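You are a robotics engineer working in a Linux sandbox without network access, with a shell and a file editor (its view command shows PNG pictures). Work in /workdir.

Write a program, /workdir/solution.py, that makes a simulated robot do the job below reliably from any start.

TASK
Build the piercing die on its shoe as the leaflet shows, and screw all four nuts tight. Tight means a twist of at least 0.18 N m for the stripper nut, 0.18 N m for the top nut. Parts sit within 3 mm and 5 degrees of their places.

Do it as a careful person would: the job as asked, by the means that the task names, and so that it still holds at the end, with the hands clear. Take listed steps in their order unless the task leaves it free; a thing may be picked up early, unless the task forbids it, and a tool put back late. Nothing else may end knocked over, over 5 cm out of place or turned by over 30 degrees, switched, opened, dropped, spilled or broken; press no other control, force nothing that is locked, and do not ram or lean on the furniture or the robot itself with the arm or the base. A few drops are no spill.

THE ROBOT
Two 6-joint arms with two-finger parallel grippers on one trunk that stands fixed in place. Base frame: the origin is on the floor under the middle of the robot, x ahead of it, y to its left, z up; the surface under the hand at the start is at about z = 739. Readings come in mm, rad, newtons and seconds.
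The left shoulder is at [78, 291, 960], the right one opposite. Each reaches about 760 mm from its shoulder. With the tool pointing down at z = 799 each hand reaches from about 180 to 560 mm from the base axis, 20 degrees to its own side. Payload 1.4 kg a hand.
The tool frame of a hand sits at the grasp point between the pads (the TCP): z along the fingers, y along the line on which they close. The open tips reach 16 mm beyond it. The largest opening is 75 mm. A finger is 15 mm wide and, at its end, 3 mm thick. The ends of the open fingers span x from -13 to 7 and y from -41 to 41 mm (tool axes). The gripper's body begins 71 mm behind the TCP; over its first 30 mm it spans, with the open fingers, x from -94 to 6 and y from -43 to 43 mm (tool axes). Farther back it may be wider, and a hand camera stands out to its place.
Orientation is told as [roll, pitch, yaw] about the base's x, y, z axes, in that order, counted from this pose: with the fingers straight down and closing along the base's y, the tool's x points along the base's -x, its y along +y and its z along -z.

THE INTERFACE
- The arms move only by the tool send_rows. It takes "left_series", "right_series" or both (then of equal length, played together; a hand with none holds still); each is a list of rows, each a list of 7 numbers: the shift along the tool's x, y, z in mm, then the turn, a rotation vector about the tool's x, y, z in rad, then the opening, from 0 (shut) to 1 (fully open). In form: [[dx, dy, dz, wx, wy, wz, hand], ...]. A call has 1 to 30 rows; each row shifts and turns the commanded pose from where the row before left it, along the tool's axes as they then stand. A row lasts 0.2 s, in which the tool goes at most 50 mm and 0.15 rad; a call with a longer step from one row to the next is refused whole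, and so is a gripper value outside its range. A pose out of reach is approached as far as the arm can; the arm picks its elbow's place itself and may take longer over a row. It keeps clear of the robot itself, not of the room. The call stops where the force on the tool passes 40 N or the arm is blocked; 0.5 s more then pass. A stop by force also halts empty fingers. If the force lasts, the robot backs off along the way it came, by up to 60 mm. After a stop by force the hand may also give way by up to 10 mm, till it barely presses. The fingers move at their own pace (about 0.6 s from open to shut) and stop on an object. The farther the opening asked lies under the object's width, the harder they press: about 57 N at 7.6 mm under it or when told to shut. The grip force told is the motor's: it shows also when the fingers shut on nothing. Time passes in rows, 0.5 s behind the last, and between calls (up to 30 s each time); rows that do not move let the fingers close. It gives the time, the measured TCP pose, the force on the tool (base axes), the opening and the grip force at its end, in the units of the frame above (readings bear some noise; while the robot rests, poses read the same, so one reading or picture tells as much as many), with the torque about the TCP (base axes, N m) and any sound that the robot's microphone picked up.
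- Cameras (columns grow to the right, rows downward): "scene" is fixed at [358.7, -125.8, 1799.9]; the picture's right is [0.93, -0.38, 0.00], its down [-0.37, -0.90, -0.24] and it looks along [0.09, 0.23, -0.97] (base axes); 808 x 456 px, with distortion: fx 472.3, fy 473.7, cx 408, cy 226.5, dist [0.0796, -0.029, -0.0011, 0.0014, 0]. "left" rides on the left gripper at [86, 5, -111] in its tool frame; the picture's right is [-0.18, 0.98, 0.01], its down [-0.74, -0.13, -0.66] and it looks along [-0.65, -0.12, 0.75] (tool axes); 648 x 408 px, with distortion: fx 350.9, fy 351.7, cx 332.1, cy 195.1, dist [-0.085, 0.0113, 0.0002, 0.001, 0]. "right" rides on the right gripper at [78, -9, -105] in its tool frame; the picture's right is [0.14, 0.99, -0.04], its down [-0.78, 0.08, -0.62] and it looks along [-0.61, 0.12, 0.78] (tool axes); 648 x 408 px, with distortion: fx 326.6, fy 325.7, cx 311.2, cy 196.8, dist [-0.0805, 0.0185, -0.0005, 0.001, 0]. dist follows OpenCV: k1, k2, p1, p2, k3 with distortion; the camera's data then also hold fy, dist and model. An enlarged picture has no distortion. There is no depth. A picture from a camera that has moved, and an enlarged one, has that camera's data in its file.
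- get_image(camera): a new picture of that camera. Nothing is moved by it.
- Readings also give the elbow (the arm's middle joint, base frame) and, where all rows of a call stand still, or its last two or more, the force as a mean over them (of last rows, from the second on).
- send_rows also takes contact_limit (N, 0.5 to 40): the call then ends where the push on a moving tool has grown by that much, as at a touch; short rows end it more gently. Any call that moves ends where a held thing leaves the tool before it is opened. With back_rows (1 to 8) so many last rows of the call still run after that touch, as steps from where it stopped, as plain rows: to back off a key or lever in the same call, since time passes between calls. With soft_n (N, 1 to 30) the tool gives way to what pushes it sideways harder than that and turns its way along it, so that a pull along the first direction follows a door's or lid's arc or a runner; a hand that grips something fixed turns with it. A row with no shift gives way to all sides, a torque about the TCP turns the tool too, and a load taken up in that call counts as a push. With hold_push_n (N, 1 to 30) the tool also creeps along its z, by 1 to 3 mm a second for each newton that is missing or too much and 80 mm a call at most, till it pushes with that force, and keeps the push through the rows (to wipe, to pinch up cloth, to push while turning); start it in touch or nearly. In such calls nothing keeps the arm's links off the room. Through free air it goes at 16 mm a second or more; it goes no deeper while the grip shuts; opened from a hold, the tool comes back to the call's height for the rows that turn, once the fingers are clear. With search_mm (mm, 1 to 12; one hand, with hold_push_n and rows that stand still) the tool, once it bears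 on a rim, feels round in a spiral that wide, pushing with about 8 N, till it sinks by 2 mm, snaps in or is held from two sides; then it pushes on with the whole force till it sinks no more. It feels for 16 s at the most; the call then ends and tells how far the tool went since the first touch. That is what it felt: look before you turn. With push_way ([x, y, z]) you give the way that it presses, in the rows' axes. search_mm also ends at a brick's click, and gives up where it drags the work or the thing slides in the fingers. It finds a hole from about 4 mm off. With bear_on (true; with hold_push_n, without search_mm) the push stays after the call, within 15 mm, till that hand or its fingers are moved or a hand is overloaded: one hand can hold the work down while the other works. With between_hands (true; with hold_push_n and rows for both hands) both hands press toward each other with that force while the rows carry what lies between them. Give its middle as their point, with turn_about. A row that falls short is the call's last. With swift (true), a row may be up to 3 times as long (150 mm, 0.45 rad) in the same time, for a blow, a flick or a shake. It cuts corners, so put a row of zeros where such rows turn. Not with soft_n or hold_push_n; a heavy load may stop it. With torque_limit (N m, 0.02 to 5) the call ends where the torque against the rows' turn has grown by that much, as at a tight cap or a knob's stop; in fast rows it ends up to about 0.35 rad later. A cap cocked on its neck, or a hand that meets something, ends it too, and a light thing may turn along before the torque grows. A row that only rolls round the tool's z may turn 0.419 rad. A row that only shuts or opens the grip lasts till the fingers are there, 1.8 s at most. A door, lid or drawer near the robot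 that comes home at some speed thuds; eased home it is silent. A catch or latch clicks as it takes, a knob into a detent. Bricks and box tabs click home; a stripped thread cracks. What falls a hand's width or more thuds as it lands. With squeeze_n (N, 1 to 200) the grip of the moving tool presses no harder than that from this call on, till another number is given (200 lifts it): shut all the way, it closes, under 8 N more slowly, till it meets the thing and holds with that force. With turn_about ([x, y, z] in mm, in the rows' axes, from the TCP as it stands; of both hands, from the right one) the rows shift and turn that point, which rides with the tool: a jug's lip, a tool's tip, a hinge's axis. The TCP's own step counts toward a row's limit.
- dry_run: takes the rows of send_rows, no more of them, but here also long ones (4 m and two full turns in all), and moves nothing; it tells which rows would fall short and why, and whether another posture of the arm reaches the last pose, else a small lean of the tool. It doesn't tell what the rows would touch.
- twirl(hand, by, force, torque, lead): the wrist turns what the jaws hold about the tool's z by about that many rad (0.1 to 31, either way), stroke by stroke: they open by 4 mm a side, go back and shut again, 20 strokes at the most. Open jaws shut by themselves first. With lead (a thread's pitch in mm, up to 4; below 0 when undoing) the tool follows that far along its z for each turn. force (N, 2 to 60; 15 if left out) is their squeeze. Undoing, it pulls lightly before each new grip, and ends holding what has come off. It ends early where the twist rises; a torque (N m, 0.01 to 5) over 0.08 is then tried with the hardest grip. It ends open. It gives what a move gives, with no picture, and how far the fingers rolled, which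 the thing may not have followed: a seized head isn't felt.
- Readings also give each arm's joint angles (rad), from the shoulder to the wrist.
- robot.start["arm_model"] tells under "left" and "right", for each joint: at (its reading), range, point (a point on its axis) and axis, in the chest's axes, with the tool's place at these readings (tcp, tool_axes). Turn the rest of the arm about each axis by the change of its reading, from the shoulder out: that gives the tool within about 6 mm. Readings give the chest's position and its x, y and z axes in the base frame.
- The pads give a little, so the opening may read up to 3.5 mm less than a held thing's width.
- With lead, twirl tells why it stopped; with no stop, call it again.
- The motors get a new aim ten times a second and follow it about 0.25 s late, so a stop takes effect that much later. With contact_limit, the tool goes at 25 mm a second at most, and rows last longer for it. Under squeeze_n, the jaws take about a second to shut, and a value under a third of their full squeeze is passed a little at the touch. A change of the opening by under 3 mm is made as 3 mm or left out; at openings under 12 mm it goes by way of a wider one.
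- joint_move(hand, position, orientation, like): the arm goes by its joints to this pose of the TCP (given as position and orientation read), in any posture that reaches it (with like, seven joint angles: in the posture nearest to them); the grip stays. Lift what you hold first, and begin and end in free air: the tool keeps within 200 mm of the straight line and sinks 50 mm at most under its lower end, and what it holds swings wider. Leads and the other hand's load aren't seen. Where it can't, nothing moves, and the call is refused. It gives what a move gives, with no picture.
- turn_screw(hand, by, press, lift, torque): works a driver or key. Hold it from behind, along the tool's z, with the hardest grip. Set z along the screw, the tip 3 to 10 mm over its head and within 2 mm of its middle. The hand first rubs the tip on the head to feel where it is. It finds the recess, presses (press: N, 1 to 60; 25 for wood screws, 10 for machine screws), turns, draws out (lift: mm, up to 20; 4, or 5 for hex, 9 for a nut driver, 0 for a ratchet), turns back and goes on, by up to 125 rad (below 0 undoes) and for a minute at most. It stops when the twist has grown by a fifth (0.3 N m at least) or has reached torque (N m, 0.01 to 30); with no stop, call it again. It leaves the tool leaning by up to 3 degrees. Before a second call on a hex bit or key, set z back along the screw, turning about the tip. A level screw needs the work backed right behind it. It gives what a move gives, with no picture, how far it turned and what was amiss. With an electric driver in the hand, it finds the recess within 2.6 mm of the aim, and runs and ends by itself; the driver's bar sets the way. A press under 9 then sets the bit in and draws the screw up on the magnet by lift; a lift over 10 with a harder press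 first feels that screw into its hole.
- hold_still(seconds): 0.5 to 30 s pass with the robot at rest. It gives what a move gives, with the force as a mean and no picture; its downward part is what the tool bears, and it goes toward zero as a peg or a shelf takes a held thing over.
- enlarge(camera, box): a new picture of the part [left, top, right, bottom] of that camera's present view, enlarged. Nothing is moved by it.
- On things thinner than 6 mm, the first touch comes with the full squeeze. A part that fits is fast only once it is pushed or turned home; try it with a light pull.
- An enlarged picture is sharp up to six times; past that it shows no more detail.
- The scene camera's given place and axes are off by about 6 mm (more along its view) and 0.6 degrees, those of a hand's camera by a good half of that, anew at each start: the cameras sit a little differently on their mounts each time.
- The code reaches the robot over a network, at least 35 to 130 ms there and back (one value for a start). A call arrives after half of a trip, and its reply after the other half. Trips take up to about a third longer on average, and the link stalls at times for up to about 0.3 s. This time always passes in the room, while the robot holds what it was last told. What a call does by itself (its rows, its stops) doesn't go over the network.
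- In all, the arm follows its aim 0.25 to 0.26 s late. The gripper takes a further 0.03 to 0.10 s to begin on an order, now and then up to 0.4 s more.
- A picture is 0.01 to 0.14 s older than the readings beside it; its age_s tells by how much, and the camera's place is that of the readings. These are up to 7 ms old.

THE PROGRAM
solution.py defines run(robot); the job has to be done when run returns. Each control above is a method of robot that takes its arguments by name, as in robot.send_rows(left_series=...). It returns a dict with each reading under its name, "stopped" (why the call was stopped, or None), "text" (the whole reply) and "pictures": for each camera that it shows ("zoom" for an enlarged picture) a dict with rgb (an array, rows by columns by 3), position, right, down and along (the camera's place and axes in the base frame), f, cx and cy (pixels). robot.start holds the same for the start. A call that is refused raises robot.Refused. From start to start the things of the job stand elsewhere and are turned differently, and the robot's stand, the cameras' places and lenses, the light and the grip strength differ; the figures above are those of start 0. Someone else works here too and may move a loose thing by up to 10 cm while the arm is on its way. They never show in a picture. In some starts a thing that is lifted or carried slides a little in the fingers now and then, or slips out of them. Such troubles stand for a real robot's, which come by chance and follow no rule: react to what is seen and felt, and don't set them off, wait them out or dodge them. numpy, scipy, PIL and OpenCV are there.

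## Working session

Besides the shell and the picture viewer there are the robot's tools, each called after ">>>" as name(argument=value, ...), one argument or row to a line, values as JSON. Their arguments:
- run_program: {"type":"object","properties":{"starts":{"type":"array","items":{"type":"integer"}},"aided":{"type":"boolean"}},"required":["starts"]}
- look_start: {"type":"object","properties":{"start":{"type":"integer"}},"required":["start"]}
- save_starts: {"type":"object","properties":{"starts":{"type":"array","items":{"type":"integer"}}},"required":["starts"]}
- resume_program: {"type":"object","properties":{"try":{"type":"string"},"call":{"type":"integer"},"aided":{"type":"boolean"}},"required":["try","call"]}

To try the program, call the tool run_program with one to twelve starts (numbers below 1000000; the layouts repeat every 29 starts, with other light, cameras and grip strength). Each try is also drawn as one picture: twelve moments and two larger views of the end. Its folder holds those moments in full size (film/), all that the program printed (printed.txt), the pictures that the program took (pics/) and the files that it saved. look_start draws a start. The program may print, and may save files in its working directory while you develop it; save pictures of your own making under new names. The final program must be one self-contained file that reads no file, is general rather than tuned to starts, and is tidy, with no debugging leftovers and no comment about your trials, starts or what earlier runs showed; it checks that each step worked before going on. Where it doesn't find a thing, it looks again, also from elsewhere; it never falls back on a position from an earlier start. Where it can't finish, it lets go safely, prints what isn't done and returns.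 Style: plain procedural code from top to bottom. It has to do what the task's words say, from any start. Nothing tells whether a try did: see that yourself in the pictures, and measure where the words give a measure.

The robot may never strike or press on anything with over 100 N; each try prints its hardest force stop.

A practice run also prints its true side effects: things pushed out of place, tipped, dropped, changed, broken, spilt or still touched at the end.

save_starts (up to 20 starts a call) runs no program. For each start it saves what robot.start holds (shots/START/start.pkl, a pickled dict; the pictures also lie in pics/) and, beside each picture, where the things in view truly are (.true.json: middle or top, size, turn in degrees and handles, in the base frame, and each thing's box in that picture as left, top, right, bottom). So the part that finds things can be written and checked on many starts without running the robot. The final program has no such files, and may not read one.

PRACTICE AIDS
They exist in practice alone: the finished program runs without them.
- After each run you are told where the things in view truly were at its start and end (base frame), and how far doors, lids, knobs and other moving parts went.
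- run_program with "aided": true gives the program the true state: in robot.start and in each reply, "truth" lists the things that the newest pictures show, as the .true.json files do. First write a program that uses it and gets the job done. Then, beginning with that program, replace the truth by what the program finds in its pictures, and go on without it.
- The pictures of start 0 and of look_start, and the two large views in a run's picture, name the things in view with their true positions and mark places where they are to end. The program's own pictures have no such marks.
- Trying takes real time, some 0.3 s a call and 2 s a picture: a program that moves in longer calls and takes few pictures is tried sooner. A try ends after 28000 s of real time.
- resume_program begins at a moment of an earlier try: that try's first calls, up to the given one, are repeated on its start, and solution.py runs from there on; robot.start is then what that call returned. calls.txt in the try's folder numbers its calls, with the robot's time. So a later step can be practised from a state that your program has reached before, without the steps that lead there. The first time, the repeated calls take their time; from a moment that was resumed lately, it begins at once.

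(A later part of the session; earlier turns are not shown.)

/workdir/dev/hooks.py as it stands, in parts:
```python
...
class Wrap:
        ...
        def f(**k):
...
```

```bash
    """Moves to a goal over everything that stands on the bench: up, across and down."""
    for _ in range(3):
        play(arm, paced(free_path(arm, goal), step, .13))
        if length(difference(arm.pose, goal)[:3]) < 14:
            return
        arm.aim = arm.pose
    raise Unfinished('the %s arm is held up on its way' % arm.hand)


def free_path(arm, goal):
    ends = (within_reach(arm, arm.aim), goal)
    for height in np.arange(min(end[2, 3] for end in ends), world.table + 330, 20):
        columns = [[end] + [within_reach(arm, shifted(end, rise * UP))
                            for rise in np.arange(height - end[2, 3], 0, -20)[::-1]] for end in ends]
        first, last = (joints_of(arm.hand, column[-1]) for column in columns)
        across = [kinematics(arm.hand, joints)[0] for joints in np.linspace(first, last, 3 + int(abs(last - first).max() / .06))]
        across = [within_reach(arm, shifted(pose, max(0, height - pose[2, 3]) * UP)) for pose in across]
        room = clearance(np.array(across), body_points(arm), obstacles(arm.held))
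        away = np.min([length(np.array(across)[:, :3, 3] - end[:3, 3]) for end in ends], 0)
        if np.all(room > np.minimum(25, .5 * away - 2)):
            break
    return [arm.aim] + columns[0] + across[1:-1] + columns[1][::-1]


# -------------------------------------------------------------- collisions

# Sections of a finger: z, x of its front edge, thickness; its back is flat.
FINGER = np.array([[16, -4, 3.4], [6, -13, 5.2], [-11, -26, 8.2], [-54, -52, 25.5], [-71, -60, 25.5]])
FINGER_BACK = 6.5


def hand_points(arm, opening):
    """Balls (x, y, z, radius) that cover the hand, in the tool's frame."""
    balls = []
    for z in (16, 11, 6, 0, -6, -12, -20, -28, -36, -45, -54, -63):
        front, thick = (np.interp(-z, -FINGER[:, 0], FINGER[:, i]) for i in (1, 2))
        for x in np.linspace(front, FINGER_BACK, 2 + int((FINGER_BACK - front) / 9)):
            balls += [(x, side * (opening / 2 + t), z, 0) for side in (1, -1) for t in ((0, thick) if x in (front, FINGER_BACK) else (thick,))]
    balls += [(x, y, -76, 13) for x in (-80, -55, -30, -5) for y in (-36, -18, 0, 18, 36)]
    eye = arm.mount[:3, 3] - 10 * arm.mount[:3, 2]
    balls += [(*eye, 30), (45, 0, -125, 24), (-44, 0, -120, 52), (*WRIST_IN_TOOL, 50)]
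    return np.array(balls, float)


def body_points(arm):
    """Balls that cover the hand and the underside of what it holds."""
    balls = hand_points(arm, max(arm.opening, arm.grip))
    if arm.held:
        long, wide = solids_of(arm.held)[0, 2:4]
        foot = [(x, y, 0) for x in np.linspace(-long, long, 7) for y in (-wide, 0, wide)]
        balls = np.vstack([balls, np.c_[carry(arm.hold, foot), np.zeros(len(foot))]])
    return balls


def obstacles(*but):
    return [thing for thing in world.things if not any(thing is other for other in but)]


def clearance(poses, balls, things, bench=True):
    """Least distance of the balls, at each of the tool's poses, from the things and all that is under them."""
    points = (balls[:, :3] @ poses[:, :3, :3].transpose(0, 2, 1) + poses[:, None, :3, 3]).astype(np.float32)
    radii = np.broadcast_to(balls[:, 3], points.shape[:2])
    room = points[..., 2] - world.table - radii if bench else np.full(radii.shape, 30.)
    for thing in things:
        near = points[..., 2] - radii < top_of(thing) + 30
        for axis in (0, 1):
            near &= abs(points[..., axis] - thing.pose[axis, 3]) - radii < thing.shape.radius * world.scale + 30
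        if near.any():
            local = carry(inverse(upright(thing.pose[:3, 3], yaw_of(thing.pose))), points[near])
            gap = room[near]
            for x, y, long, wide, radius, _, top, _ in solids_of(thing):
                flat = length(np.maximum(abs(local[:, :2] - [x, y]) - [long - radius, wide - radius], 0)) - radius
                high = local[:, 2] - top
                outside = np.hypot(np.maximum(flat, 0), np.maximum(high, 0))
                gap = np.minimum(gap, outside + np.minimum(np.maximum(flat, high), 0) - radii[near])
            room[near] = gap
    return room.min(1)

E
cat > src/40_vision.py <<'E'

# ------------------------------------------------------------------ seeing

def camera_pose(picture):
    return frame(picture['position'], np.array([picture['right'], picture['down'], picture['along']]).T)


def make_view(picture, arm=None):
    """A picture without distortion, with the camera's true pose."""
    lens = np.array([[picture['f'], 0, picture['cx']], [0, picture.get('fy', picture['f']), picture['cy']], [0, 0, 1.]])
    rgb = picture['rgb']
    if 'dist' in picture:
        maps = cv2.initUndistortRectifyMap(lens, np.array(picture['dist'], float), None, lens, rgb.shape[1::-1], cv2.CV_32FC1)
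        rgb = cv2.remap(rgb, *maps, cv2.INTER_CUBIC, borderMode=cv2.BORDER_REPLICATE)
    view = Record(rgb=rgb, lens=lens, pose=camera_pose(picture), tool=None, levels={})
    if arm:
        view.tool, view.opening = arm.pose, arm.opening
        view.pose = arm.pose @ arm.mount @ inverse(arm.reading @ arm.told_mount) @ view.pose
    view.pose[:3, :3] = rotation(rotation_vector(view.pose))
    return view


def smoothed(view, blur):
    if blur not in view.levels:
        view.levels[blur] = cv2.GaussianBlur(view.rgb.astype(np.float32), (0, 0), .7 * blur)
    return view.levels[blur]


def pixels(lens, points):
    return points[..., :2] / points[..., 2:] * np.diag(lens)[:2] + lens[:2, 2]


def sample(image, places):
    return cv2.remap(image, places.astype(np.float32), None, cv2.INTER_LINEAR, borderMode=cv2.BORDER_REPLICATE)


def box_corners(thing, margin=0.):
    solids = solids_of(thing)
    long, wide = solids[:, 2:4].max(0) + margin
    return carry(thing.pose, [(x, y, z) for x in (long, -long) for y in (wide, -wide) for z in (0, solids[:, 6].max())])


def look(arm, points):
    """An enlarged view of these points from the hand's camera; the whole picture if they are out of it."""
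    height, width = arm.picture_size
    seen = carry(inverse(arm.pose @ arm.mount), points)
    seen[:, 2] = np.maximum(seen[:, 2], 5)
    spread = np.minimum((seen[:, :2] ** 2).sum(1) / seen[:, 2] ** 2, 1.5)
    seen[:, :2] *= (1 + arm.distortion[0] * spread + arm.distortion[1] * spread ** 2)[:, None]
    places = pixels(arm.lens, seen)
    middle = (places.min(0) + places.max(0)) / 2
    half = np.maximum(places.max(0) - middle, [width / 9, height / 9])
    box = np.clip(np.r_[middle - half, middle + half], 0, [width, height] * 2).astype(int)
    if min(box[2:] - box[:2]) < 30:
        return make_view(world.robot.get_image(camera=arm.hand)['pictures'][arm.hand], arm)
    return make_view(world.robot.enlarge(camera=arm.hand, box=box.tolist())['pictures']['zoom'], arm)


def outline(x, y, long, wide, radius, z, step):
    """Points round a rounded rectangle, anticlockwise, and the outline's direction at each."""
    points, ways = [], []
    count = max(3, round(radius * np.pi / 2 / step))
    for quarter, signs in enumerate(((1, 1), (-1, 1), (-1, -1), (1, -1))):
        centre = np.array([x + signs[0] * (long - radius), y + signs[1] * (wide - radius), z])
        angles = (quarter + (np.arange(count) + .5) / count) * np.pi / 2
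        side = 2 * ((long, wide)[quarter % 2] - radius)
        straight = round(side / step / 1.5)
        along = np.r_[np.zeros(count), (np.arange(straight) + .5) / max(straight, 1) * side]
        angles = np.r_[angles, np.full(straight, (quarter + 1) * np.pi / 2)]
        ways.append(np.stack([-np.sin(angles), np.cos(angles), 0 * angles], 1))
        points.append(centre + radius * np.stack([np.cos(angles), np.sin(angles), 0 * angles], 1) + along[:, None] * ways[-1])
    return np.vstack(points), np.vstack(ways)


PRISM_FACES = np.array([[np.cos(a), np.sin(a), 0] for a in np.arange(16) * np.pi / 8] + [UP, -UP])


def solid_hull(solid, grow):
    x, y, long, wide, radius, foot, top, chamfer = solid
    sides = PRISM_FACES[:16, :2]
    return PRISM_FACES, np.r_[sides @ [x, y] + abs(sides) @ [long - radius, wide - radius] + .98 * radius, top, -foot] + grow


def hand_hulls(opening):
    hulls = [(np.vstack([np.eye(3), -np.eye(3)]), np.array([9, 62, -61, 95, 62, 120.]))]
    for side in (1, -1):
        for (z0, front0, thick0), (z1, front1, thick1) in zip(FINGER[:3], FINGER[1:]):
            slope, taper = (front1 - front0) / (z1 - z0), (thick1 - thick0) / (z1 - z0)
            faces = np.array([[1, 0, 0], [-1, 0, slope], [0, -side, 0], [0, side, -taper], UP, -UP])
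            limits = np.array([FINGER_BACK, slope * z0 - front0, -opening / 2, opening / 2 + thick0 - taper * z0, z0, -z1])
            hulls.append((faces, limits + length(faces)))
    return hulls


def hidden(points, eye, hulls):
    """Which points have one of the convex hulls between them and the eye."""
    covered = np.zeros(len(points), bool)
    for faces, limits in hulls:
        rates = (eye - points) @ faces.T
        rates[abs(rates) < 1e-9] = 1e-9
        reach = (limits - points @ faces.T) / rates
        covered |= np.where(rates < 0, reach, 0).max(1, initial=0) < np.where(rates > 0, reach, 1).min(1, initial=1)
    return covered


def model_edges(form, eye, step):
    """Points on the edges of a shape that an eye sees, with the edges' directions, at nominal size."""
    parts = []
    for x, y, long, wide, radius, foot, top, chamfer in form.solids:
        parts.append(outline(x, y, long - chamfer, wide - chamfer, radius - chamfer, top, step))
        points, ways = outline(x, y, long, wide, radius, foot, step)
        facing = (unit(eye - points)[:, :2] * ways[:, 1::-1]) @ [1, -1] > .1
        parts.append((points[facing], ways[facing]))
        heights = np.arange(foot + step / 2, top - chamfer, step)
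        for corner in {(sx * (long - radius), sy * (wide - radius)) for sx in (1, -1) for sy in (1, -1)}:
            sight = eye[:2] - [x, y] - corner
            for side in (1, -1) if length(sight) > 1.5 * radius else ():
                angle = np.arctan2(sight[1], sight[0]) + side * np.arccos(radius / length(sight))
                outward = np.array([np.cos(angle), np.sin(angle)])
                if min(outward * corner) > -1e-6:
                    parts.append((np.r_[radius * outward + corner + [x, y], 0] + np.outer(heights, UP), np.outer(0 * heights - side, UP)))
    for x, y, diameter, z in form.holes:
        points, ways = outline(x, y, diameter / 2, diameter / 2, diameter / 2, z, .7 * step)
        parts.append((points, -ways))
    points, ways = (np.vstack(group) for group in zip(*parts))
    seen = ~hidden(points, eye, [solid_hull(solid, -.15) for solid in form.solids])
    return points[seen], ways[seen]


def in_sight(view, points, others=()):
    """Which points lie in the picture, with neither the fingers nor other things before them."""
    height, width = view.rgb.shape[:2]
    eye = view.pose[:3, 3]
    seen = carry(inverse(view.pose), points)
    places = pixels(view.lens, seen)
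    clear = (seen[:, 2] > 10) & (places > 4).all(1) & (places < [width - 5, height - 5]).all(1)
    blinds = [] if view.tool is None else [(view.tool, hand_hulls(view.opening))]
    middle = points.mean(0)
    spread = length(points - middle).max() / length(middle - eye)
    for other in others:
        size = np.hypot(other.shape.radius, other.shape.top / 2) * world.scale
        sight = carry(other.pose, other.shape.top * world.scale / 2 * UP) - eye
        if length(unit(sight) - unit(middle - eye)) < spread + size / length(sight):
            blinds.append((other.pose, [solid_hull(solid, .8) for solid in solids_of(other)]))
    for pose, hulls in blinds:
        back = inverse(pose)
        clear[clear] = ~hidden(carry(back, points[clear]), carry(back, eye), hulls)
    return clear


def visible_edges(view, thing, pose, others, step):
    points, ways = model_edges(thing.shape, carry(inverse(pose), view.pose[:3, 3]) / world.scale, step)
    points = points * world.scale
    clear = in_sight(view, carry(pose, points), others)
    return points[clear], ways[clear]


def edge_pixels(view, pose, points, ways):
    """Where edge points fall in the picture, and the edges' normals there."""
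    relative = inverse(view.pose) @ pose
    places = pixels(view.lens, carry(relative, points))
    along = unit(pixels(view.lens, carry(relative, points + .01 * ways)) - places)
    return places, along[:, ::-1] * [-1, 1]


def crossings(view, places, normals, reach):
    """Edges of the picture along each normal within reach (pixels): their offsets and how clear they are."""
    blur = int(np.clip(round(reach / 7), 1, 4))
    steps = np.arange(-np.ceil(reach / blur) - 1.5, np.ceil(reach / blur) + 1.6, .5) * blur
    lines = places[:, None] + steps[None, :, None] * normals[:, None]
    beside = normals[:, None, ::-1] * [blur, -blur]
    before, on, after = (sample(smoothed(view, blur), lines + side * beside) for side in (-1, 0, 1))
    profile = (before + on + after) / 3
    slope = length(profile[:, 2:] - profile[:, :-2])
    low, middle, high = slope[:, :-2], slope[:, 1:-1], slope[:, 2:]
    peak = (middle > low) & (middle >= high)
    offsets = steps[2:-2] + peak * blur * .25 * (low - high) / np.minimum(low - 2 * middle + high, -1e-6)
    doubt = (1.5 + .05 * profile[:, 2:-2].mean(2)) ** 2 + 1.5 * length(after - before)[:, 2:-2] ** 2
    return offsets, peak * middle ** 2 / (middle ** 2 + doubt) * np.sqrt(middle / (middle.max(1, keepdims=True) + 1e-6))


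def fit_edges(views, edges_in, pose, spread, reaches, expected=None):
    """Draws a model's edges onto those of the pictures, from coarse to fine reaches (mm).

    spread is the uncertainty of the expected pose: shift and turn along its own axes.
    Gives the pose, the share of the edges that were found, their number and the pose's covariance.
    """
    expected = pose if expected is None else expected
    prior = np.diag(1 / np.array(spread, float) ** 2)
    for reach in reaches:
        found = []
        for view in views:
            points, ways = edges_in(view, pose)
            if len(points) > 5:
                places, normals = edge_pixels(view, pose, points, ways)
                per_mm = view.lens[0, 0] / length(carry(pose, points.mean(0)) - view.pose[:3, 3])
                span = max(2.5, reach * per_mm)
                found.append((view, points, places, normals, per_mm, span, *crossings(view, places, normals, span)))
        if not found:
            return Record(pose=expected, share=0., count=0, covariance=np.linalg.inv(prior))
        for narrow in np.geomspace(2, 6, 4):
            error = inverse(expected) @ pose
            matrix, vector = prior.copy(), -prior @ np.r_[error[:3, 3], rotation_vector(error)]
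            support = []
            for view, points, places, normals, per_mm, span, offsets, clarity in found:
                relative = inverse(view.pose) @ pose
                seen = carry(relative, points)
                misses = offsets - ((pixels(view.lens, seen) - places) * normals).sum(1)[:, None]
                weights = clarity * np.exp(-.5 * (misses / max(.5, span / narrow)) ** 2)
                total = weights.sum(1)
                slopes = normals * np.diag(view.lens)[:2]
                slopes = np.c_[slopes, -(slopes * seen[:, :2]).sum(1) / seen[:, 2]] / seen[:, 2:] @ relative[:3, :3]
                jacobian = np.c_[slopes, np.cross(points, slopes)]
                trust = total / (total + .15) / (.4 ** 2 + (.2 * per_mm) ** 2 + (.5 * span / narrow) ** 2)
                matrix += jacobian.T @ (jacobian * trust[:, None])
                vector += jacobian.T @ (trust * (weights * misses).sum(1) / (total + 1e-9))
                support.append(np.minimum(1.5 * total, 1))
            step = np.linalg.solve(matrix, vector)
            pose = pose @ frame(step[:3], rotation(step[3:]))
    support = np.concatenate(support)
    return Record(pose=pose, share=support.mean(), count=len(support), covariance=np.linalg.inv(matrix))


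def fit_thing(views, thing, spread, reaches=(3, 1.5, .8), start=None):
    others = obstacles(thing)
    step = 1.5 if thing.shape.radius < 30 else 2.5
    return fit_edges(views, lambda view, pose: visible_edges(view, thing, pose, others, step),
                     thing.pose if start is None else start, spread, reaches, thing.pose)


def edge_field(image):
    """The direction of the picture's edges as a doubled angle, of length 1 where they are clear."""
    across, down = (cv2.Sobel(image, cv2.CV_32F, *order, scale=1 / 8) for order in ((1, 0), (0, 1)))
    xx, yy, xy = ((a * b).sum(2) for a, b in ((across, across), (down, down), (across, down)))
    return np.dstack([xx - yy, 2 * xy]) / (xx + yy + (1.5 + .05 * image.mean(2)) ** 2)[..., None]


def doubled(normals):
    return np.stack([normals[:, 0] ** 2 - normals[:, 1] ** 2, 2 * normals[:, 0] * normals[:, 1]], 1).astype(np.float32)


def search_picture(view, thing, reach, rolls=(0,), depths=(1,), grain=1.):
    """The pose, shifted across the line of sight by up to reach, at which a thing's edges match best."""
    eye = view.pose[:3, 3]
    sight = carry(thing.pose, thing.shape.top * world.scale / 2 * UP) - eye
    shrink = min(1., length(sight) / view.lens[0, 0] / grain)
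    small = cv2.resize(view.rgb, None, fx=shrink, fy=shrink, interpolation=cv2.INTER_AREA).astype(np.float32)
    span = int(reach * shrink * view.lens[0, 0] / length(sight)) + 1
    field = cv2.GaussianBlur(edge_field(cv2.GaussianBlur(small, (0, 0), .6)), (0, 0), 1)
    field = np.pad(field, ((2 * span,) * 2, (2 * span,) * 2, (0, 0)))
    points, ways = visible_edges(view, thing, thing.pose, obstacles(thing), 3 * grain)
    best, best_pose = 0, thing.pose
    for roll in rolls:
        for depth in depths:
            pose = shifted(turned(thing.pose, roll * unit(sight), eye), (depth - 1) * sight)
            places, normals = edge_pixels(view, pose, points, ways)
            scores = np.zeros((2 * span + 1,) * 2, np.float32)
            for (column, row), way in zip(((places + .5) * shrink).astype(int) + span, doubled(normals)):
                if 0 <= column < small.shape[1] + 2 * span and 0 <= row < small.shape[0] + 2 * span:
                    scores += field[row:row + 2 * span + 1, column:column + 2 * span + 1] @ way
            if scores.max() > best:
                offset = (np.array(np.unravel_index(scores.argmax(), scores.shape))[::-1] - span) / shrink
                ray = view.pose[:3, :3].T @ sight
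                ray = view.pose[:3, :3] @ (ray / ray[2] + np.r_[offset / view.lens[0, 0], 0])
                best, best_pose = scores.max(), turned(pose, np.cross(unit(sight), unit(ray)), eye)
    return best_pose

E
cat > src/50_calib.py <<'E'

# ------------------------------------------------------------- calibration

JOINT_DOUBT = np.array([.025, .015, .02, .06, .03, .03])
MOUNT_DOUBT = np.array([3.5, 3.5, 3.5, .005, .005, .005])


def start_up(robot):
    cv2.setNumThreads(1)
    vars(world).update(robot=robot, scale=1., table=739., things=[], sightings=[])
    for hand in HANDS:
        arms[hand] = Record(hand=hand, offset=np.zeros(6), mount_error=np.zeros(6), held=None, grip=FULL_OPENING, fingers=None)
    take_readings(robot.start)
    for hand, arm in arms.items():
        picture = robot.start['pictures'][hand]
        view = make_view(picture)
        arm.aim, arm.lens, arm.distortion, arm.picture_size = arm.pose, view.lens, picture['dist'], view.rgb.shape[:2]
        arm.mount = arm.told_mount = inverse(arm.reading) @ view.pose


def bearing(arm, place):
    return np.arctan2(*(place - SHOULDERS[arm.hand])[1::-1])


def viewpoint(arm, place, yaw, tilt, height):
    """The tool's pose, so high over a place, from which its camera sees the place clear of the fingers."""
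    axes = tool_axes(yaw, tilt)
    window = np.array([40., 0., 16.])
    sight = axes @ (window - arm.mount[:3, 3])
    return frame(place - axes @ window + sight * (height + (axes @ window)[2]) / sight[2], axes)


def park(arm):
    side = np.sign(SHOULDERS[arm.hand][1])
    arm.grip = 0. if arm.held else FULL_OPENING
    goal = frame([270, 430 * side, world.table + 230], tool_axes(.5 * side, .15))
    if length(difference(arm.aim, goal)[:3]) > 30:
        travel(arm, goal, 45)


def solve_calibration():
    """Fits both arms' joint offsets and camera mounts, the shoe's pose and the parts' size to all sightings of the shoe."""
    shoe = world.shoe
    doubt = np.r_[JOINT_DOUBT, MOUNT_DOUBT, JOINT_DOUBT, MOUNT_DOUBT, 30, 30, 10, .3, .05]
    for _ in range(6):
        values = np.concatenate([np.r_[arm.offset, arm.mount_error] for arm in arms.values()] + [[0, 0, world.table - 739, 0, world.scale - 1]])
        matrix, vector = np.diag(1 / doubt ** 2), -values / doubt ** 2
        for hand, joints, seen in world.sightings:
            arm, first = arms[hand], 12 * HANDS.index(hand)
            tool, rates = kinematics(hand, joints + arm.offset)
            camera = tool @ arm.mount
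            found = camera @ frame(seen[:3, 3] * world.scale, seen[:3, :3])
            jacobian = np.zeros((6, 29))
            jacobian[:, first:first + 6] = rates
            jacobian[:3, first:first + 6] += np.cross(rates[3:].T, found[:3, 3] - tool[:3, 3]).T
            jacobian[:3, first + 6:first + 9] = jacobian[3:, first + 9:first + 12] = tool[:3, :3]
            jacobian[:3, first + 9:first + 12] = np.cross(tool[:3, :3].T, found[:3, 3] - camera[:3, 3]).T
            jacobian[[0, 1, 2, 5], [24, 25, 26, 27]] = -1
            jacobian[:3, 28] = camera[:3, :3] @ seen[:3, 3]
            noise = np.array([.9, .9, .9, .005, .005, .004])
            miss = difference(found, shoe.pose) / noise
            jacobian /= noise[:, None]
            trust = 1 / max(1, length(miss) / 5)
            matrix += trust * jacobian.T @ jacobian
            vector += trust * jacobian.T @ miss
        for first, arm in zip((6, 18), arms.values()):
            if arm.fingers:
                lever = arm.mount[:3, :3] @ arm.fingers.place
                jacobian = np.hstack([np.eye(3), np.cross(np.eye(3), lever).T])
                matrix[first:first + 6, first:first + 6] += jacobian.T @ arm.fingers.trust @ jacobian
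                vector[first:first + 6] -= jacobian.T @ arm.fingers.trust @ (arm.mount[:3, 3] + lever)
        step = np.linalg.solve(matrix, vector)
        for first, arm in zip((0, 12), arms.values()):
            aim = motor_pose(arm, arm.aim)
            arm.offset = arm.offset + step[first:first + 6]
            arm.mount_error = arm.mount_error + step[first + 6:first + 12]
            arm.mount = stepped(arm.told_mount, arm.mount_error)
            arm.aim, arm.pose = true_pose(arm, aim), true_pose(arm, arm.reading)
        shoe.pose = stepped(shoe.pose, np.r_[step[24:27], 0, 0, step[27]])
        world.table, world.scale = shoe.pose[2, 3], world.scale + step[28]


def finger_edges(opening):
    """Points on the outline that the camera sees of the fingers, and its directions."""
    points, ways = [], []
    for side in (1, -1):
        back = [(FINGER_BACK, side * (opening / 2 + thick), z) for z, _, thick in FINGER[:4]]
        front = [(x, side * (opening / 2), z) for z, x, _ in FINGER[:4]]
        for line in (np.array(back), np.array(front)):
            for start, end in zip(line, line[1:]):
                points += list(np.linspace(start, end, 14)[1:-1])
                ways += [unit(end - start)] * 12
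    return np.array(points), np.array(ways)


def sight_fingers(arm, views):
    """Finds the fingers' outline in views with different backgrounds."""
    for view in views:
        view.pose = inverse(view.tool) @ view.pose
    fits = [fit_edges(views, lambda view, pose: finger_edges(view.opening), frame([0, y, z]), [3, 3, 3, .002, .002, .002], (3, 1.5, .8), frame())
            for y in (-2, 2) for z in (-3, 3)]
    found = max(fits, key=lambda fit: fit.share)
    if found.share > .35:
        arm.fingers = Record(place=carry(inverse(arm.mount), found.pose[:3, 3]), trust=np.linalg.inv(20 * found.covariance + .1 * np.eye(3)))
    return found


def sight_shoe(arm, first):
    """Measures the shoe from where the hand is and adds that to the calibration."""
    shoe = world.shoe
    view = look(arm, box_corners(shoe, 70 if first else 25))
    if first:
        start = search_picture(view, shoe, 80, np.linspace(-.16, .16, 9), (.9, .95, 1, 1.05, 1.1), 2.)
    else:
        start = search_picture(view, shoe, 25, (-.04, 0, .04), (.97, 1, 1.03), 1.5)
    found = fit_thing([view], shoe, [40, 40, 40, .15, .15, .15], (6, 3, 1.5, .8), start)
    if found.share > .45 and found.count > 150:
        seen = inverse(arm.pose @ arm.mount) @ found.pose
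        world.sightings.append((arm.hand, joints_of(arm.hand, arm.reading), frame(seen[:3, 3] / world.scale, seen[:3, :3])))
        solve_calibration()
    return found


def calibrate(arm):
    """Looks at the shoe from many sides, to learn where the hand and its camera truly are."""
    stations = [(0, .1, 190), (-.6, -.15, 150), (-1.2, .3, 140), (-1.7, -.1, 180), (-1.6, .15, 130), (-.7, .45, 150),
                (0, -.2, 130), (.1, .5, 130), (.7, .05, 200), (1.2, .4, 150), (1.7, .1, 130), (1.3, -.2, 160), (.5, .2, 130)]
    count = lambda: sum(hand == arm.hand for hand, _, _ in world.sightings)
    for turn, tilt, height in stations:
        middle = carry(world.shoe.pose, [0, 0, 22])
        goal = within_reach(arm, viewpoint(arm, middle, bearing(arm, middle) + turn, tilt, height))
        while clearance(goal[None], body_points(arm), [])[0] < 135:
            goal = within_reach(arm, shifted(goal, 10 * UP))
        travel(arm, goal, 45)
        sight_shoe(arm, count() < 2)
    if count() < 6:
        raise Unfinished('the %s camera does not make out the shoe' % arm.hand)
    views = []
    for opening, shift in ((FULL_OPENING, 0), (45, -30), (FULL_OPENING, -30)):
        arm.grip = opening
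        glide(arm, within_reach(arm, shifted(arm.aim, [shift, 0, 0])), rest=4)
        views.append(look(arm, carry(arm.pose, finger_edges(opening + 10)[0] + [0, 0, 6])))
    sight_fingers(arm, views)
    solve_calibration()

E
cat > dev/hooks.py <<'E'
# development hooks: logging, truth, pictures
import glob,pickle,time,os,sys,traceback
for _f in sorted(glob.glob(SRC+'/*.py')): exec(compile(open(_f).read(),_f,'exec'))
np.set_printoptions(precision=2,suppress=True,linewidth=200)
from PIL import Image
D=Record(calls=0,log=None,truth={},clock=0,npic=0,save=True,t0=time.time(),lastreply=None,verbose=False)
def log(*a):
    if D.log is None: D.log=open('log.txt','w')
    print('[%d %.0f]'%(D.calls,D.clock),*[round(float(x),2) if isinstance(x,(float,np.floating)) else x for x in a],file=D.log,flush=True)
def deg(d): return np.r_[d[:3],np.degrees(d[3:])]
STD=('stopped','text','clock','chest position','chest axes','pictures','truth','arm_model')
class Wrap:
    def __init__(s,r): s.r=r;s.start=r.start;s.Refused=r.Refused
    def __getattr__(s,n):
        def f(**k):
            D.calls+=1
            r=getattr(s.r,n)(**k)
            D.clock=r.get('clock',D.clock)
            if 'truth' in r: D.truth=r['truth']
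            ex={a:b for a,b in r.items() if a not in STD and not a.startswith(('left_','right_'))}
            if 'left_position' in r: D.lastreply=r
            if r.get('stopped') or (ex and n not in('enlarge','get_image')): log('  !',n,r.get('stopped'),ex)
            return r
        return f
def draw(view,edges):
    im=(255*(view.rgb/255.)**.7).astype(np.uint8)
    for p in edges:
        q=np.round(p).astype(int)
        if 0<=q[0]<im.shape[1]-1 and 0<=q[1]<im.shape[0]-1: im[q[1]:q[1]+2,q[0]:q[0]+2]=(255,0,255)
    return im
def sheet(ims,name,cols=3):
    ims=[cv2.resize(i,ims[0].shape[1::-1]) for i in ims]
    while len(ims)%cols: ims.append(ims[0]*0)
    Image.fromarray(np.vstack([np.hstack(ims[i:i+cols]) for i in range(0,len(ims),cols)])).save(name)
def snap(view,edges,label):
    D.npic+=1
    if D.save:
        os.makedirs('dbg',exist_ok=True)
        im=draw(view,edges);cv2.putText(im,'%d %s'%(D.npic,label),(4,14),0,.5,(255,255,0),1)
        cv2.imwrite('dbg/%04d.jpg'%D.npic,im[...,::-1],[1,88])
    return D.npic
_fit_thing=fit_thing
def fit_thing(views,thing,spread,*a,**k):
    f=_fit_thing(views,thing,spread,*a,**k)
    if getattr(D,'quiet',0): return f
    ids=[]
    for v in views:
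        p,w=visible_edges(v,thing,f.pose,obstacles(thing),2.)
        ids.append(snap(v,edge_pixels(v,f.pose,p,w)[0] if len(p) else [],'%s %.2f'%(thing.kind,f.share)))
    log('   fit',ids,thing.kind,'share',f.share,f.count,'d',deg(difference(thing.pose,f.pose)))
    return f
_sight_fingers=sight_fingers
def sight_fingers(arm,views):
    f=_sight_fingers(arm,views)
    ids=[snap(v,edge_pixels(v,f.pose,*finger_edges(v.opening))[0],'fingers') for v in views]
    for v in views: v.levels={}
    if D.verbose: pickle.dump(views,open('fingers_%s.pkl'%arm.hand,'wb'))
    log('fingers',arm.hand,ids,f.share,f.pose[:3,3],np.sqrt(np.diag(f.covariance))[:3]);return f
def checkpoint(name):
    w={k:v for k,v in vars(world).items() if k!='robot'}
    pickle.dump((w,arms),open('state_%s.pkl'%name,'wb'));log('CHECKPOINT',name,'call',D.calls)
def restore(robot,path):
    w,a=pickle.load(open(path,'rb'));vars(world).update(w,robot=robot);arms.update(a);cv2.setNumThreads(1)
def truth_pose(t): return upright(t['centre'][:2]+[t['foot_top_z'][0]],np.radians(t['yaw']))
def truth_things(tr):
    L=[new_thing(t['name'].replace('die shoe','shoe'),truth_pose(t)) for t in tr]
    for k in('guide pillar','headed punch'):
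        a,b=[t.pose[:3,3] for t in L if t.kind==k]
        L.append(new_thing('rack',upright(np.r_[(a+b)[:2]/2,L[0].pose[2,3]],np.arctan2(*(a-b)[1::-1]))))
    return L
E
cat > solution.py <<'E'
SRC='/workdir/src'
exec(open('/workdir/dev/hooks.py').read())
def run(robot):
    robot=Wrap(robot);start_up(robot);D.verbose=True
    tr=robot.start['truth'];world.things=truth_things(tr);world.shoe=world.things[0];T0=world.shoe.pose.copy()
    for arm in arms.values(): park(arm)
    for arm in arms.values():
        calibrate(arm);park(arm)
        log(arm.hand,np.degrees(arm.offset),deg(arm.mount_error),'shoe err',deg(difference(T0,world.shoe.pose)),world.scale*172,tr[0]['size'],'cpu',time.process_time())
    checkpoint('cal')
    arm=arms['left']
    for j,vals in ((2,(.35,.3,.25,.2,.15,.1,.05)),(3,(1.44,1.46,1.48,1.5,1.52,1.53)),(5,(1.95,2.0,2.02,2.04,2.055))):
        for v in vals:
            q=np.array([0,.9,.7,1.0,0,0]);q[j]=v
            s=inverse(motor_pose(arm,arm.aim))@kinematics('left',q)[0]
            r=robot.dry_run(left_series=[np.r_[s[:3,3],rotation_vector(s),1].tolist()]);log(j,v,r['text'][:200])
E
python3 - <<'E'
SRC='/workdir/src'
exec(open('/workdir/dev/hooks.py').read())
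st=pickle.load(open('shots/0/start.pkl','rb'))
start_up(Record(start=st))
for a in arms.values(): print(deg(difference(a.reading,a.pose)),joints_of(a.hand,a.reading),st[a.hand+'_joint angles'],a.mount[:3,3],len(hand_points(a,40)))
print(tool_axes(0,.3))
q=np.array([.3,.6,.8,1,.3,.7]);T,J=kinematics('left',q);print(joints_of('left',T));print(abs(np.array([difference(T,kinematics('left',q+1e-3*e)[0])/1e-3 for e in np.eye(6)]).T-J).max())
E
```

```text
[ 0.  0. -0.  0.  0.  0.] [-0.49  0.19  1.23  1.47 -0.01  0.48] [0.49, 0.195, 0.0, 1.473, 1.468, 1.56, 0.483] [  85.34    4.69 -109.36] 204
[ 0. -0. -0.  0.  0.  0.] [ 0.57  0.32  1.29  1.29  0.01 -0.56] [0.565, 0.318, 0.0, 1.532, 1.285, 1.562, 0.559] [  77.07   -8.82 -105.85] 204
[[-0.96  0.    0.3 ]
 [ 0.    1.    0.  ]
 [-0.3   0.   -0.96]]
[0.3 0.6 0.8 1.  0.3 0.7]
0.2375269268715101
```

>>> run_program(
  starts=[4,7,9,13],
  aided=true,
)

```text
start 4: the program crashed; ended at 43 s after 34 calls; force stops 0; side effects: none; picture: runs/010_start4/film.png
truly, at the start (base frame, mm): die shoe middle [427.0, 42.0, 755.0], turned 96.0 degrees; stripper plate middle [328.0, -196.0, 750.0], turned 60.0 degrees; punch plate middle [523.0, 45.0, 748.0], turned 94.0 degrees; backing plate middle [384.0, 267.0, 741.0], turned -107.0 degrees; die button middle [444.0, -175.0, 739.0], turned 21.0 degrees; strip guide middle [314.0, 115.0, 737.0], turned 12.0 degrees; guide pillar middle [586.0, 318.0, 784.0], turned 145.0 degrees; die spring middle [526.0, 491.0, 756.0], turned 158.0 degrees; headed punch middle [545.0, -127.0, 768.0], turned -109.0 degrees; die button middle [406.0, -117.0, 739.0], turned -174.0 degrees; strip guide middle [484.0, 347.0, 737.0], turned -67.0 degrees; guide pillar middle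 [585.0, 265.0, 784.0], turned 51.0 degrees; die spring middle [634.0, 78.0, 756.0], turned 178.0 degrees; headed punch middle [544.0, -176.0, 768.0], turned -78.0 degrees; stripper nut middle [517.0, 193.0, 738.0], turned 101.0 degrees; top nut middle [262.0, 275.0, 738.0], turned -151.0 degrees
truly, at the end (base frame, mm): die shoe middle [427.0, 42.0, 755.0], turned 96.0 degrees; stripper plate middle [328.0, -196.0, 750.0], turned 60.0 degrees; punch plate middle [523.0, 45.0, 748.0], turned 94.0 degrees; backing plate middle [384.0, 267.0, 741.0], turned -107.0 degrees; die button middle [444.0, -175.0, 739.0], turned 21.0 degrees; strip guide middle [314.0, 115.0, 737.0], turned 12.0 degrees; guide pillar middle [586.0, 318.0, 784.0], turned 145.0 degrees; die spring middle [526.0, 491.0, 756.0], turned 158.0 degrees; headed punch middle [545.0, -127.0, 768.0], turned -109.0 degrees; die button middle [406.0, -117.0, 739.0], turned -174.0 degrees; strip guide middle [484.0, 347.0, 737.0], turned -67.0 degrees; guide pillar middle [585.0, 265.0, 784.0], turned 51.0 degrees; die spring middle [634.0, 78.0, 756.0], turned 178.0 degrees; headed punch middle [544.0, -176.0, 768.0], turned -78.0 degrees; stripper nut middle [517.0, 193.0, 738.0], turned 101.0 degrees; top nut middle [262.0, 275.0, 738.0], turned -151.0 degrees
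Traceback (most recent call last):
  File "solution.py", line 8, in run
    calibrate(arm);park(arm)
    ~~~~~~~~~^^^^^
  File "/workdir/src/50_calib.py", line 143, in calibrate
    sight_fingers(arm, views)
    ~~~~~~~~~~~~~^^^^^^^^^^^^
  File "<string>", line 54, in sight_fingers
  File "/workdir/src/50_calib.py", line 104, in sight_fingers
    arm.fingers = Record(place=carry(inverse(arm.mount), found.pose[:3, 3]), trust=np.linalg.inv(20 * found.covariance + .1 * np.eye(3)))
                                                                                                 ~~~~~~~~~~~~~~~~~~~~~~^~~~~~~~~~~~~~~~
ValueError: operands could not be broadcast together with shapes (6,6) (3,3)

start 7: the program crashed; ended at 45 s after 36 calls; force stops 0; side effects: none; picture: runs/010_start7/film.png
truly, at the start (base frame, mm): die shoe middle [418.0, 79.0, 760.0], turned 173.0 degrees; stripper plate middle [411.0, 193.0, 755.0], turned -73.0 degrees; punch plate middle [536.0, 138.0, 753.0], turned 106.0 degrees; backing plate middle [423.0, -136.0, 746.0], turned 48.0 degrees; die button middle [356.0, -14.0, 744.0], turned -29.0 degrees; strip guide middle [307.0, 212.0, 742.0], turned -45.0 degrees; guide pillar middle [556.0, 409.0, 788.0], turned -98.0 degrees; die spring middle [306.0, 377.0, 761.0], turned 24.0 degrees; headed punch middle [536.0, -92.0, 772.0], turned -174.0 degrees; die button middle [333.0, -180.0, 744.0], turned -94.0 degrees; strip guide middle [274.0, 318.0, 742.0], turned 74.0 degrees; guide pillar middle [577.0, 362.0, 788.0], turned 148.0 degrees; die spring middle [292.0, -123.0, 761.0], turned 122.0 degrees; headed punch middle [552.0, -137.0, 772.0], turned 166.0 degrees; stripper nut middle [294.0, 66.0, 743.0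], turned -1.0 degrees; top nut middle [236.0, 515.0, 743.0], turned 79.0 degrees
truly, at the end (base frame, mm): die shoe middle [418.0, 79.0, 760.0], turned 173.0 degrees; stripper plate middle [411.0, 193.0, 755.0], turned -73.0 degrees; punch plate middle [536.0, 138.0, 753.0], turned 106.0 degrees; backing plate middle [423.0, -136.0, 746.0], turned 48.0 degrees; die button middle [356.0, -14.0, 744.0], turned -29.0 degrees; strip guide middle [307.0, 212.0, 742.0], turned -45.0 degrees; guide pillar middle [556.0, 409.0, 788.0], turned -98.0 degrees; die spring middle [306.0, 377.0, 761.0], turned 24.0 degrees; headed punch middle [536.0, -92.0, 772.0], turned -174.0 degrees; die button middle [333.0, -180.0, 744.0], turned -94.0 degrees; strip guide middle [274.0, 318.0, 742.0], turned 74.0 degrees; guide pillar middle [577.0, 362.0, 788.0], turned 148.0 degrees; die spring middle [292.0, -123.0, 761.0], turned 122.0 degrees; headed punch middle [552.0, -137.0, 772.0], turned 166.0 degrees; stripper nut middle [294.0, 66.0, 743.0], turned -1.0 degrees; top nut middle [236.0, 515.0, 743.0], turned 79.0 degrees
Traceback (most recent call last):
  File "solution.py", line 8, in run
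    calibrate(arm);park(arm)
    ~~~~~~~~~^^^^^
  File "/workdir/src/50_calib.py", line 143, in calibrate
    sight_fingers(arm, views)
    ~~~~~~~~~~~~~^^^^^^^^^^^^
  File "<string>", line 54, in sight_fingers
  File "/workdir/src/50_calib.py", line 104, in sight_fingers
    arm.fingers = Record(place=carry(inverse(arm.mount), found.pose[:3, 3]), trust=np.linalg.inv(20 * found.covariance + .1 * np.eye(3)))
                                                                                                 ~~~~~~~~~~~~~~~~~~~~~~^~~~~~~~~~~~~~~~
ValueError: operands could not be broadcast together with shapes (6,6) (3,3)

start 9: the program crashed; ended at 42 s after 34 calls; force stops 0; side effects: none; picture: runs/010_start9/film.png
truly, at the start (base frame, mm): die shoe middle [403.0, 14.0, 760.0], turned 3.0 degrees; stripper plate middle [344.0, -199.0, 755.0], turned -40.0 degrees; punch plate middle [583.0, 55.0, 753.0], turned 69.0 degrees; backing plate middle [456.0, 234.0, 745.0], turned -121.0 degrees; die button middle [715.0, 276.0, 743.0], turned -171.0 degrees; strip guide middle [275.0, 137.0, 740.0], turned 22.0 degrees; guide pillar middle [542.0, 270.0, 792.0], turned 157.0 degrees; die spring middle [447.0, 81.0, 761.0], turned 61.0 degrees; headed punch middle [518.0, -219.0, 775.0], turned 102.0 degrees; die button middle [418.0, -323.0, 743.0], turned 35.0 degrees; strip guide middle [386.0, 93.0, 740.0], turned 58.0 degrees; guide pillar middle [543.0, 211.0, 792.0], turned 167.0 degrees; die spring middle [597.0, -238.0, 761.0], turned 55.0 degrees; headed punch middle [531.0, -272.0, 775.0], turned 58.0 degrees; stripper nut middle [497.0, -127.0, 742.0], turned -170.0 degrees; top nut middle [279.0, 231.0, 742.0], turned 158.0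 degrees
truly, at the end (base frame, mm): die shoe middle [403.0, 14.0, 760.0], turned 3.0 degrees; stripper plate middle [344.0, -199.0, 755.0], turned -40.0 degrees; punch plate middle [583.0, 55.0, 753.0], turned 69.0 degrees; backing plate middle [456.0, 234.0, 745.0], turned -121.0 degrees; die button middle [715.0, 276.0, 743.0], turned -171.0 degrees; strip guide middle [275.0, 137.0, 740.0], turned 22.0 degrees; guide pillar middle [542.0, 270.0, 792.0], turned 157.0 degrees; die spring middle [447.0, 81.0, 761.0], turned 61.0 degrees; headed punch middle [518.0, -219.0, 775.0], turned 102.0 degrees; die button middle [418.0, -323.0, 743.0], turned 35.0 degrees; strip guide middle [386.0, 93.0, 740.0], turned 58.0 degrees; guide pillar middle [543.0, 211.0, 792.0], turned 167.0 degrees; die spring middle [597.0, -238.0, 761.0], turned 55.0 degrees; headed punch middle [531.0, -272.0, 775.0], turned 58.0 degrees; stripper nut middle [497.0, -127.0, 742.0], turned -170.0 degrees; top nut middle [279.0, 231.0, 742.0], turned 158.0 degrees
Traceback (most recent call last):
  File "solution.py", line 8, in run
    calibrate(arm);park(arm)
    ~~~~~~~~~^^^^^
  File "/workdir/src/50_calib.py", line 143, in calibrate
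    sight_fingers(arm, views)
    ~~~~~~~~~~~~~^^^^^^^^^^^^
  File "<string>", line 54, in sight_fingers
  File "/workdir/src/50_calib.py", line 104, in sight_fingers
    arm.fingers = Record(place=carry(inverse(arm.mount), found.pose[:3, 3]), trust=np.linalg.inv(20 * found.covariance + .1 * np.eye(3)))
                                                                                                 ~~~~~~~~~~~~~~~~~~~~~~^~~~~~~~~~~~~~~~
ValueError: operands could not be broadcast together with shapes (6,6) (3,3)

start 13: the program crashed; ended at 42 s after 34 calls; force stops 0; side effects: none; picture: runs/010_start13/film.png
truly, at the start (base frame, mm): die shoe middle [451.0, -37.0, 765.0], turned -64.0 degrees; stripper plate middle [456.0, 174.0, 760.0], turned 84.0 degrees; punch plate middle [560.0, 9.0, 758.0], turned 109.0 degrees; backing plate middle [285.0, 60.0, 750.0], turned 152.0 degrees; die button middle [418.0, -196.0, 748.0], turned -101.0 degrees; strip guide middle [423.0, 283.0, 745.0], turned 47.0 degrees; guide pillar middle [568.0, 218.0, 797.0], turned -24.0 degrees; die spring middle [337.0, 134.0, 766.0], turned -82.0 degrees; headed punch middle [556.0, -238.0, 780.0], turned 74.0 degrees; die button middle [311.0, 256.0, 748.0], turned 36.0 degrees; strip guide middle [373.0, -323.0, 745.0], turned 102.0 degrees; guide pillar middle [575.0, 160.0, 797.0], turned -179.0 degrees; die spring middle [266.0, -388.0, 766.0], turned 165.0 degrees; headed punch middle [549.0, -292.0, 780.0], turned 124.0 degrees; stripper nut middle [349.0, 87.0, 747.0], turned -140.0 degrees; top nut middle [352.0, 211.0, 747.0], turned -133.0 degrees
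truly, at the end (base frame, mm): die shoe middle [451.0, -37.0, 765.0], turned -64.0 degrees; stripper plate middle [456.0, 174.0, 760.0], turned 84.0 degrees; punch plate middle [560.0, 9.0, 758.0], turned 109.0 degrees; backing plate middle [285.0, 60.0, 750.0], turned 152.0 degrees; die button middle [418.0, -196.0, 748.0], turned -101.0 degrees; strip guide middle [423.0, 283.0, 745.0], turned 47.0 degrees; guide pillar middle [568.0, 218.0, 797.0], turned -24.0 degrees; die spring middle [337.0, 134.0, 766.0], turned -82.0 degrees; headed punch middle [556.0, -238.0, 780.0], turned 74.0 degrees; die button middle [311.0, 256.0, 748.0], turned 36.0 degrees; strip guide middle [373.0, -323.0, 745.0], turned 102.0 degrees; guide pillar middle [575.0, 160.0, 797.0], turned -179.0 degrees; die spring middle [266.0, -388.0, 766.0], turned 165.0 degrees; headed punch middle [549.0, -292.0, 780.0], turned 124.0 degrees; stripper nut middle [349.0, 87.0, 747.0], turned -140.0 degrees; top nut middle [352.0, 211.0, 747.0], turned -133.0 degrees
Traceback (most recent call last):
  File "solution.py", line 8, in run
    calibrate(arm);park(arm)
    ~~~~~~~~~^^^^^
  File "/workdir/src/50_calib.py", line 143, in calibrate
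    sight_fingers(arm, views)
    ~~~~~~~~~~~~~^^^^^^^^^^^^
  File "<string>", line 54, in sight_fingers
  File "/workdir/src/50_calib.py", line 104, in sight_fingers
    arm.fingers = Record(place=carry(inverse(arm.mount), found.pose[:3, 3]), trust=np.linalg.inv(20 * found.covariance + .1 * np.eye(3)))
                                                                                                 ~~~~~~~~~~~~~~~~~~~~~~^~~~~~~~~~~~~~~~
ValueError: operands could not be broadcast together with shapes (6,6) (3,3)
```

```bash
cd /workdir && sed -i 's/20 \* found.covariance + /20 * found.covariance[:3, :3] + /' src/50_calib.py && cat runs/010_start4/log.txt; ls runs/010_start4 runs/010_start4/pics | head -20; du -sh runs; df -h /workdir | tail -1
cat >> dev/hooks.py <<'E'
def guarded(f):
    def run(robot):
        try: f(Wrap(robot))
        except Exception: log(traceback.format_exc());print('EXC',traceback.format_exc().splitlines()[-1])
        log('end cpu',time.process_time(),'wall',time.time()-D.t0)
    return run
E
sed -i 's/^def run(robot):/@guarded\ndef run(robot):/; s/robot=Wrap(robot);//' solution.py
```

```text
[1 3]   ! send_rows None {"left joints allow a turn about the tool's z of": [2.094, -2.269]}
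[2 5]   ! send_rows None {"right joints allow a turn about the tool's z of": [2.269, -2.094]}
[3 8]   ! send_rows None {"left joints allow a turn about the tool's z of": [2.094, -2.094]}
[4 8]    fit [1] shoe share 0.86 468 d [  1.81 -16.14   1.15  -3.04  -0.84  -0.11]
[5 11]   ! send_rows None {"left joints allow a turn about the tool's z of": [1.571, -2.618]}
[6 11]    fit [2] shoe share 0.93 343 d [-0.1  -1.66  1.89  0.23  0.09 -0.26]
[7 13]   ! send_rows None {"left joints allow a turn about the tool's z of": [0.698, -3.491]}
[8 13]    fit [3] shoe share 0.73 365 d [ 4.17  3.02 -1.21 -0.05 -0.66  0.13]
[9 16]   ! send_rows None {"left joints allow a turn about the tool's z of": [0.349, -1.396]}
[10 16]    fit [4] shoe share 0.81 401 d [ 1.45  1.18  0.66  0.44 -0.39  0.03]
[11 17]   ! send_rows None {"left joints allow a turn about the tool's z of": [0.349, -3.84]}
[12 17]    fit [5] shoe share 0.72 446 d [-0.82 -0.46 -1.08 -0.16 -0.1   0.06]
[13 20]   ! send_rows None {"left joints allow a turn about the tool's z of": [1.047, -3.142]}
[14 20]    fit [6] shoe share 0.78 357 d [ 0.61  1.01 -0.57 -0.27  0.58  0.31]
[15 23]   ! send_rows None {"left joints allow a turn about the tool's z of": [2.094, -2.094]}
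[16 23]    fit [7] shoe share 0.85 330 d [ 1.95 -1.28  1.96  0.15  0.46 -0.13]
[17 25]   ! send_rows None {"left joints allow a turn about the tool's z of": [2.269, -1.92]}
[18 25]    fit [8] shoe share 0.78 470 d [-0.79 -1.01  2.74 -0.01 -0.01  0.2 ]
[19 27]   ! send_rows None {"left joints allow a turn about the tool's z of": [2.793, -1.222]}
[20 27]    fit [9] shoe share 0.89 475 d [-0.85  0.83 -0.56 -0.01  0.43  0.25]
[21 30]   ! send_rows None {"left joints allow a turn about the tool's z of": [3.665, -0.524]}
[22 30]    fit [10] shoe share 0.81 478 d [ 0.29 -2.15  2.15  0.29 -0.28  0.1 ]
[23 32]   ! send_rows None {"left joints allow a turn about the tool's z of": [3.84, -0.349]}
[24 32]    fit [11] shoe share 0.9 417 d [-1.96 -0.53 -0.54  0.37  0.21  0.05]
[25 34]   ! send_rows None {"left joints allow a turn about the tool's z of": [0.349, -0.873]}
[26 34]    fit [12] shoe share 0.87 398 d [-1.42  1.61 -0.53  0.07  0.21  0.03]
[27 37]   ! send_rows None {"left joints allow a turn about the tool's z of": [2.618, -1.571]}
[28 37]    fit [13] shoe share 0.86 459 d [-0.31 -0.98  1.43 -0.12  0.01 -0.14]
[29 39]   ! send_rows None {"left joints allow a turn about the tool's z of": [2.618, -1.571]}
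[31 41]   ! send_rows None {"left joints allow a turn about the tool's z of": [2.793, -1.396]}
[33 43]   ! send_rows None {"left joints allow a turn about the tool's z of": [2.793, -1.396]}
runs/010_start4:
calls.txt
dbg
film
film.png
log.txt
pics
printed.txt
solution.py

runs/010_start4/pics:
000_left.json
000_left.png
000_right.json
000_right.png
000_scene.json
000_scene.png
005_zoom.json
005_zoom.png
008_zoom.json
990M	runs
/dev/vda        252G  2.5G   79G   4% /
```

>>> run_program(
  starts=[4,7],
  aided=true,
)

```text
start 4: the program ran to its end; ended at 90 s after 86 calls; force stops 0; side effects: none; picture: runs/011_start4/film.png
truly, at the start (base frame, mm): die shoe middle [427.0, 42.0, 755.0], turned 96.0 degrees; stripper plate middle [328.0, -196.0, 750.0], turned 60.0 degrees; punch plate middle [523.0, 45.0, 748.0], turned 94.0 degrees; backing plate middle [384.0, 267.0, 741.0], turned -107.0 degrees; die button middle [444.0, -175.0, 739.0], turned 21.0 degrees; strip guide middle [314.0, 115.0, 737.0], turned 12.0 degrees; guide pillar middle [586.0, 318.0, 784.0], turned 145.0 degrees; die spring middle [526.0, 491.0, 756.0], turned 158.0 degrees; headed punch middle [545.0, -127.0, 768.0], turned -109.0 degrees; die button middle [406.0, -117.0, 739.0], turned -174.0 degrees; strip guide middle [484.0, 347.0, 737.0], turned -67.0 degrees; guide pillar middle [585.0, 265.0, 784.0], turned 51.0 degrees; die spring middle [634.0, 78.0, 756.0], turned 178.0 degrees; headed punch middle [544.0, -176.0, 768.0], turned -78.0 degrees; stripper nut middle [517.0, 193.0, 738.0], turned 101.0 degrees; top nut middle [262.0, 275.0, 738.0], turned -151.0 degrees
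truly, at the end (base frame, mm): die shoe middle [427.0, 42.0, 755.0], turned 96.0 degrees; stripper plate middle [328.0, -196.0, 750.0], turned 60.0 degrees; punch plate middle [523.0, 45.0, 748.0], turned 94.0 degrees; backing plate middle [384.0, 267.0, 741.0], turned -107.0 degrees; die button middle [444.0, -175.0, 739.0], turned 21.0 degrees; strip guide middle [314.0, 115.0, 737.0], turned 12.0 degrees; guide pillar middle [586.0, 318.0, 784.0], turned 145.0 degrees; die spring middle [526.0, 491.0, 756.0], turned 158.0 degrees; headed punch middle [545.0, -127.0, 768.0], turned -109.0 degrees; die button middle [406.0, -117.0, 739.0], turned -174.0 degrees; strip guide middle [484.0, 347.0, 737.0], turned -67.0 degrees; guide pillar middle [585.0, 265.0, 784.0], turned 51.0 degrees; die spring middle [634.0, 78.0, 756.0], turned 178.0 degrees; headed punch middle [544.0, -176.0, 768.0], turned -78.0 degrees; stripper nut middle [517.0, 193.0, 738.0], turned 101.0 degrees; top nut middle [262.0, 275.0, 738.0], turned -151.0 degrees

start 7: the program ran to its end; ended at 86 s after 86 calls; force stops 0; side effects: none; picture: runs/011_start7/film.png
truly, at the start (base frame, mm): die shoe middle [418.0, 79.0, 760.0], turned 173.0 degrees; stripper plate middle [411.0, 193.0, 755.0], turned -73.0 degrees; punch plate middle [536.0, 138.0, 753.0], turned 106.0 degrees; backing plate middle [423.0, -136.0, 746.0], turned 48.0 degrees; die button middle [356.0, -14.0, 744.0], turned -29.0 degrees; strip guide middle [307.0, 212.0, 742.0], turned -45.0 degrees; guide pillar middle [556.0, 409.0, 788.0], turned -98.0 degrees; die spring middle [306.0, 377.0, 761.0], turned 24.0 degrees; headed punch middle [536.0, -92.0, 772.0], turned -174.0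 degrees; die button middle [333.0, -180.0, 744.0], turned -94.0 degrees; strip guide middle [274.0, 318.0, 742.0], turned 74.0 degrees; guide pillar middle [577.0, 362.0, 788.0], turned 148.0 degrees; die spring middle [292.0, -123.0, 761.0], turned 122.0 degrees; headed punch middle [552.0, -137.0, 772.0], turned 166.0 degrees; stripper nut middle [294.0, 66.0, 743.0], turned -1.0 degrees; top nut middle [236.0, 515.0, 743.0], turned 79.0 degrees
truly, at the end (base frame, mm): die shoe middle [418.0, 79.0, 760.0], turned 173.0 degrees; stripper plate middle [411.0, 193.0, 755.0], turned -73.0 degrees; punch plate middle [536.0, 138.0, 753.0], turned 106.0 degrees; backing plate middle [423.0, -136.0, 746.0], turned 48.0 degrees; die button middle [356.0, -14.0, 744.0], turned -29.0 degrees; strip guide middle [307.0, 212.0, 742.0], turned -45.0 degrees; guide pillar middle [556.0, 409.0, 788.0], turned -98.0 degrees; die spring middle [306.0, 377.0, 761.0], turned 24.0 degrees; headed punch middle [536.0, -92.0, 772.0], turned -174.0 degrees; die button middle [333.0, -180.0, 744.0], turned -94.0 degrees; strip guide middle [274.0, 318.0, 742.0], turned 74.0 degrees; guide pillar middle [577.0, 362.0, 788.0], turned 148.0 degrees; die spring middle [292.0, -123.0, 761.0], turned 122.0 degrees; headed punch middle [552.0, -137.0, 772.0], turned 166.0 degrees; stripper nut middle [294.0, 66.0, 743.0], turned -1.0 degrees; top nut middle [236.0, 515.0, 743.0], turned 79.0 degrees
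```

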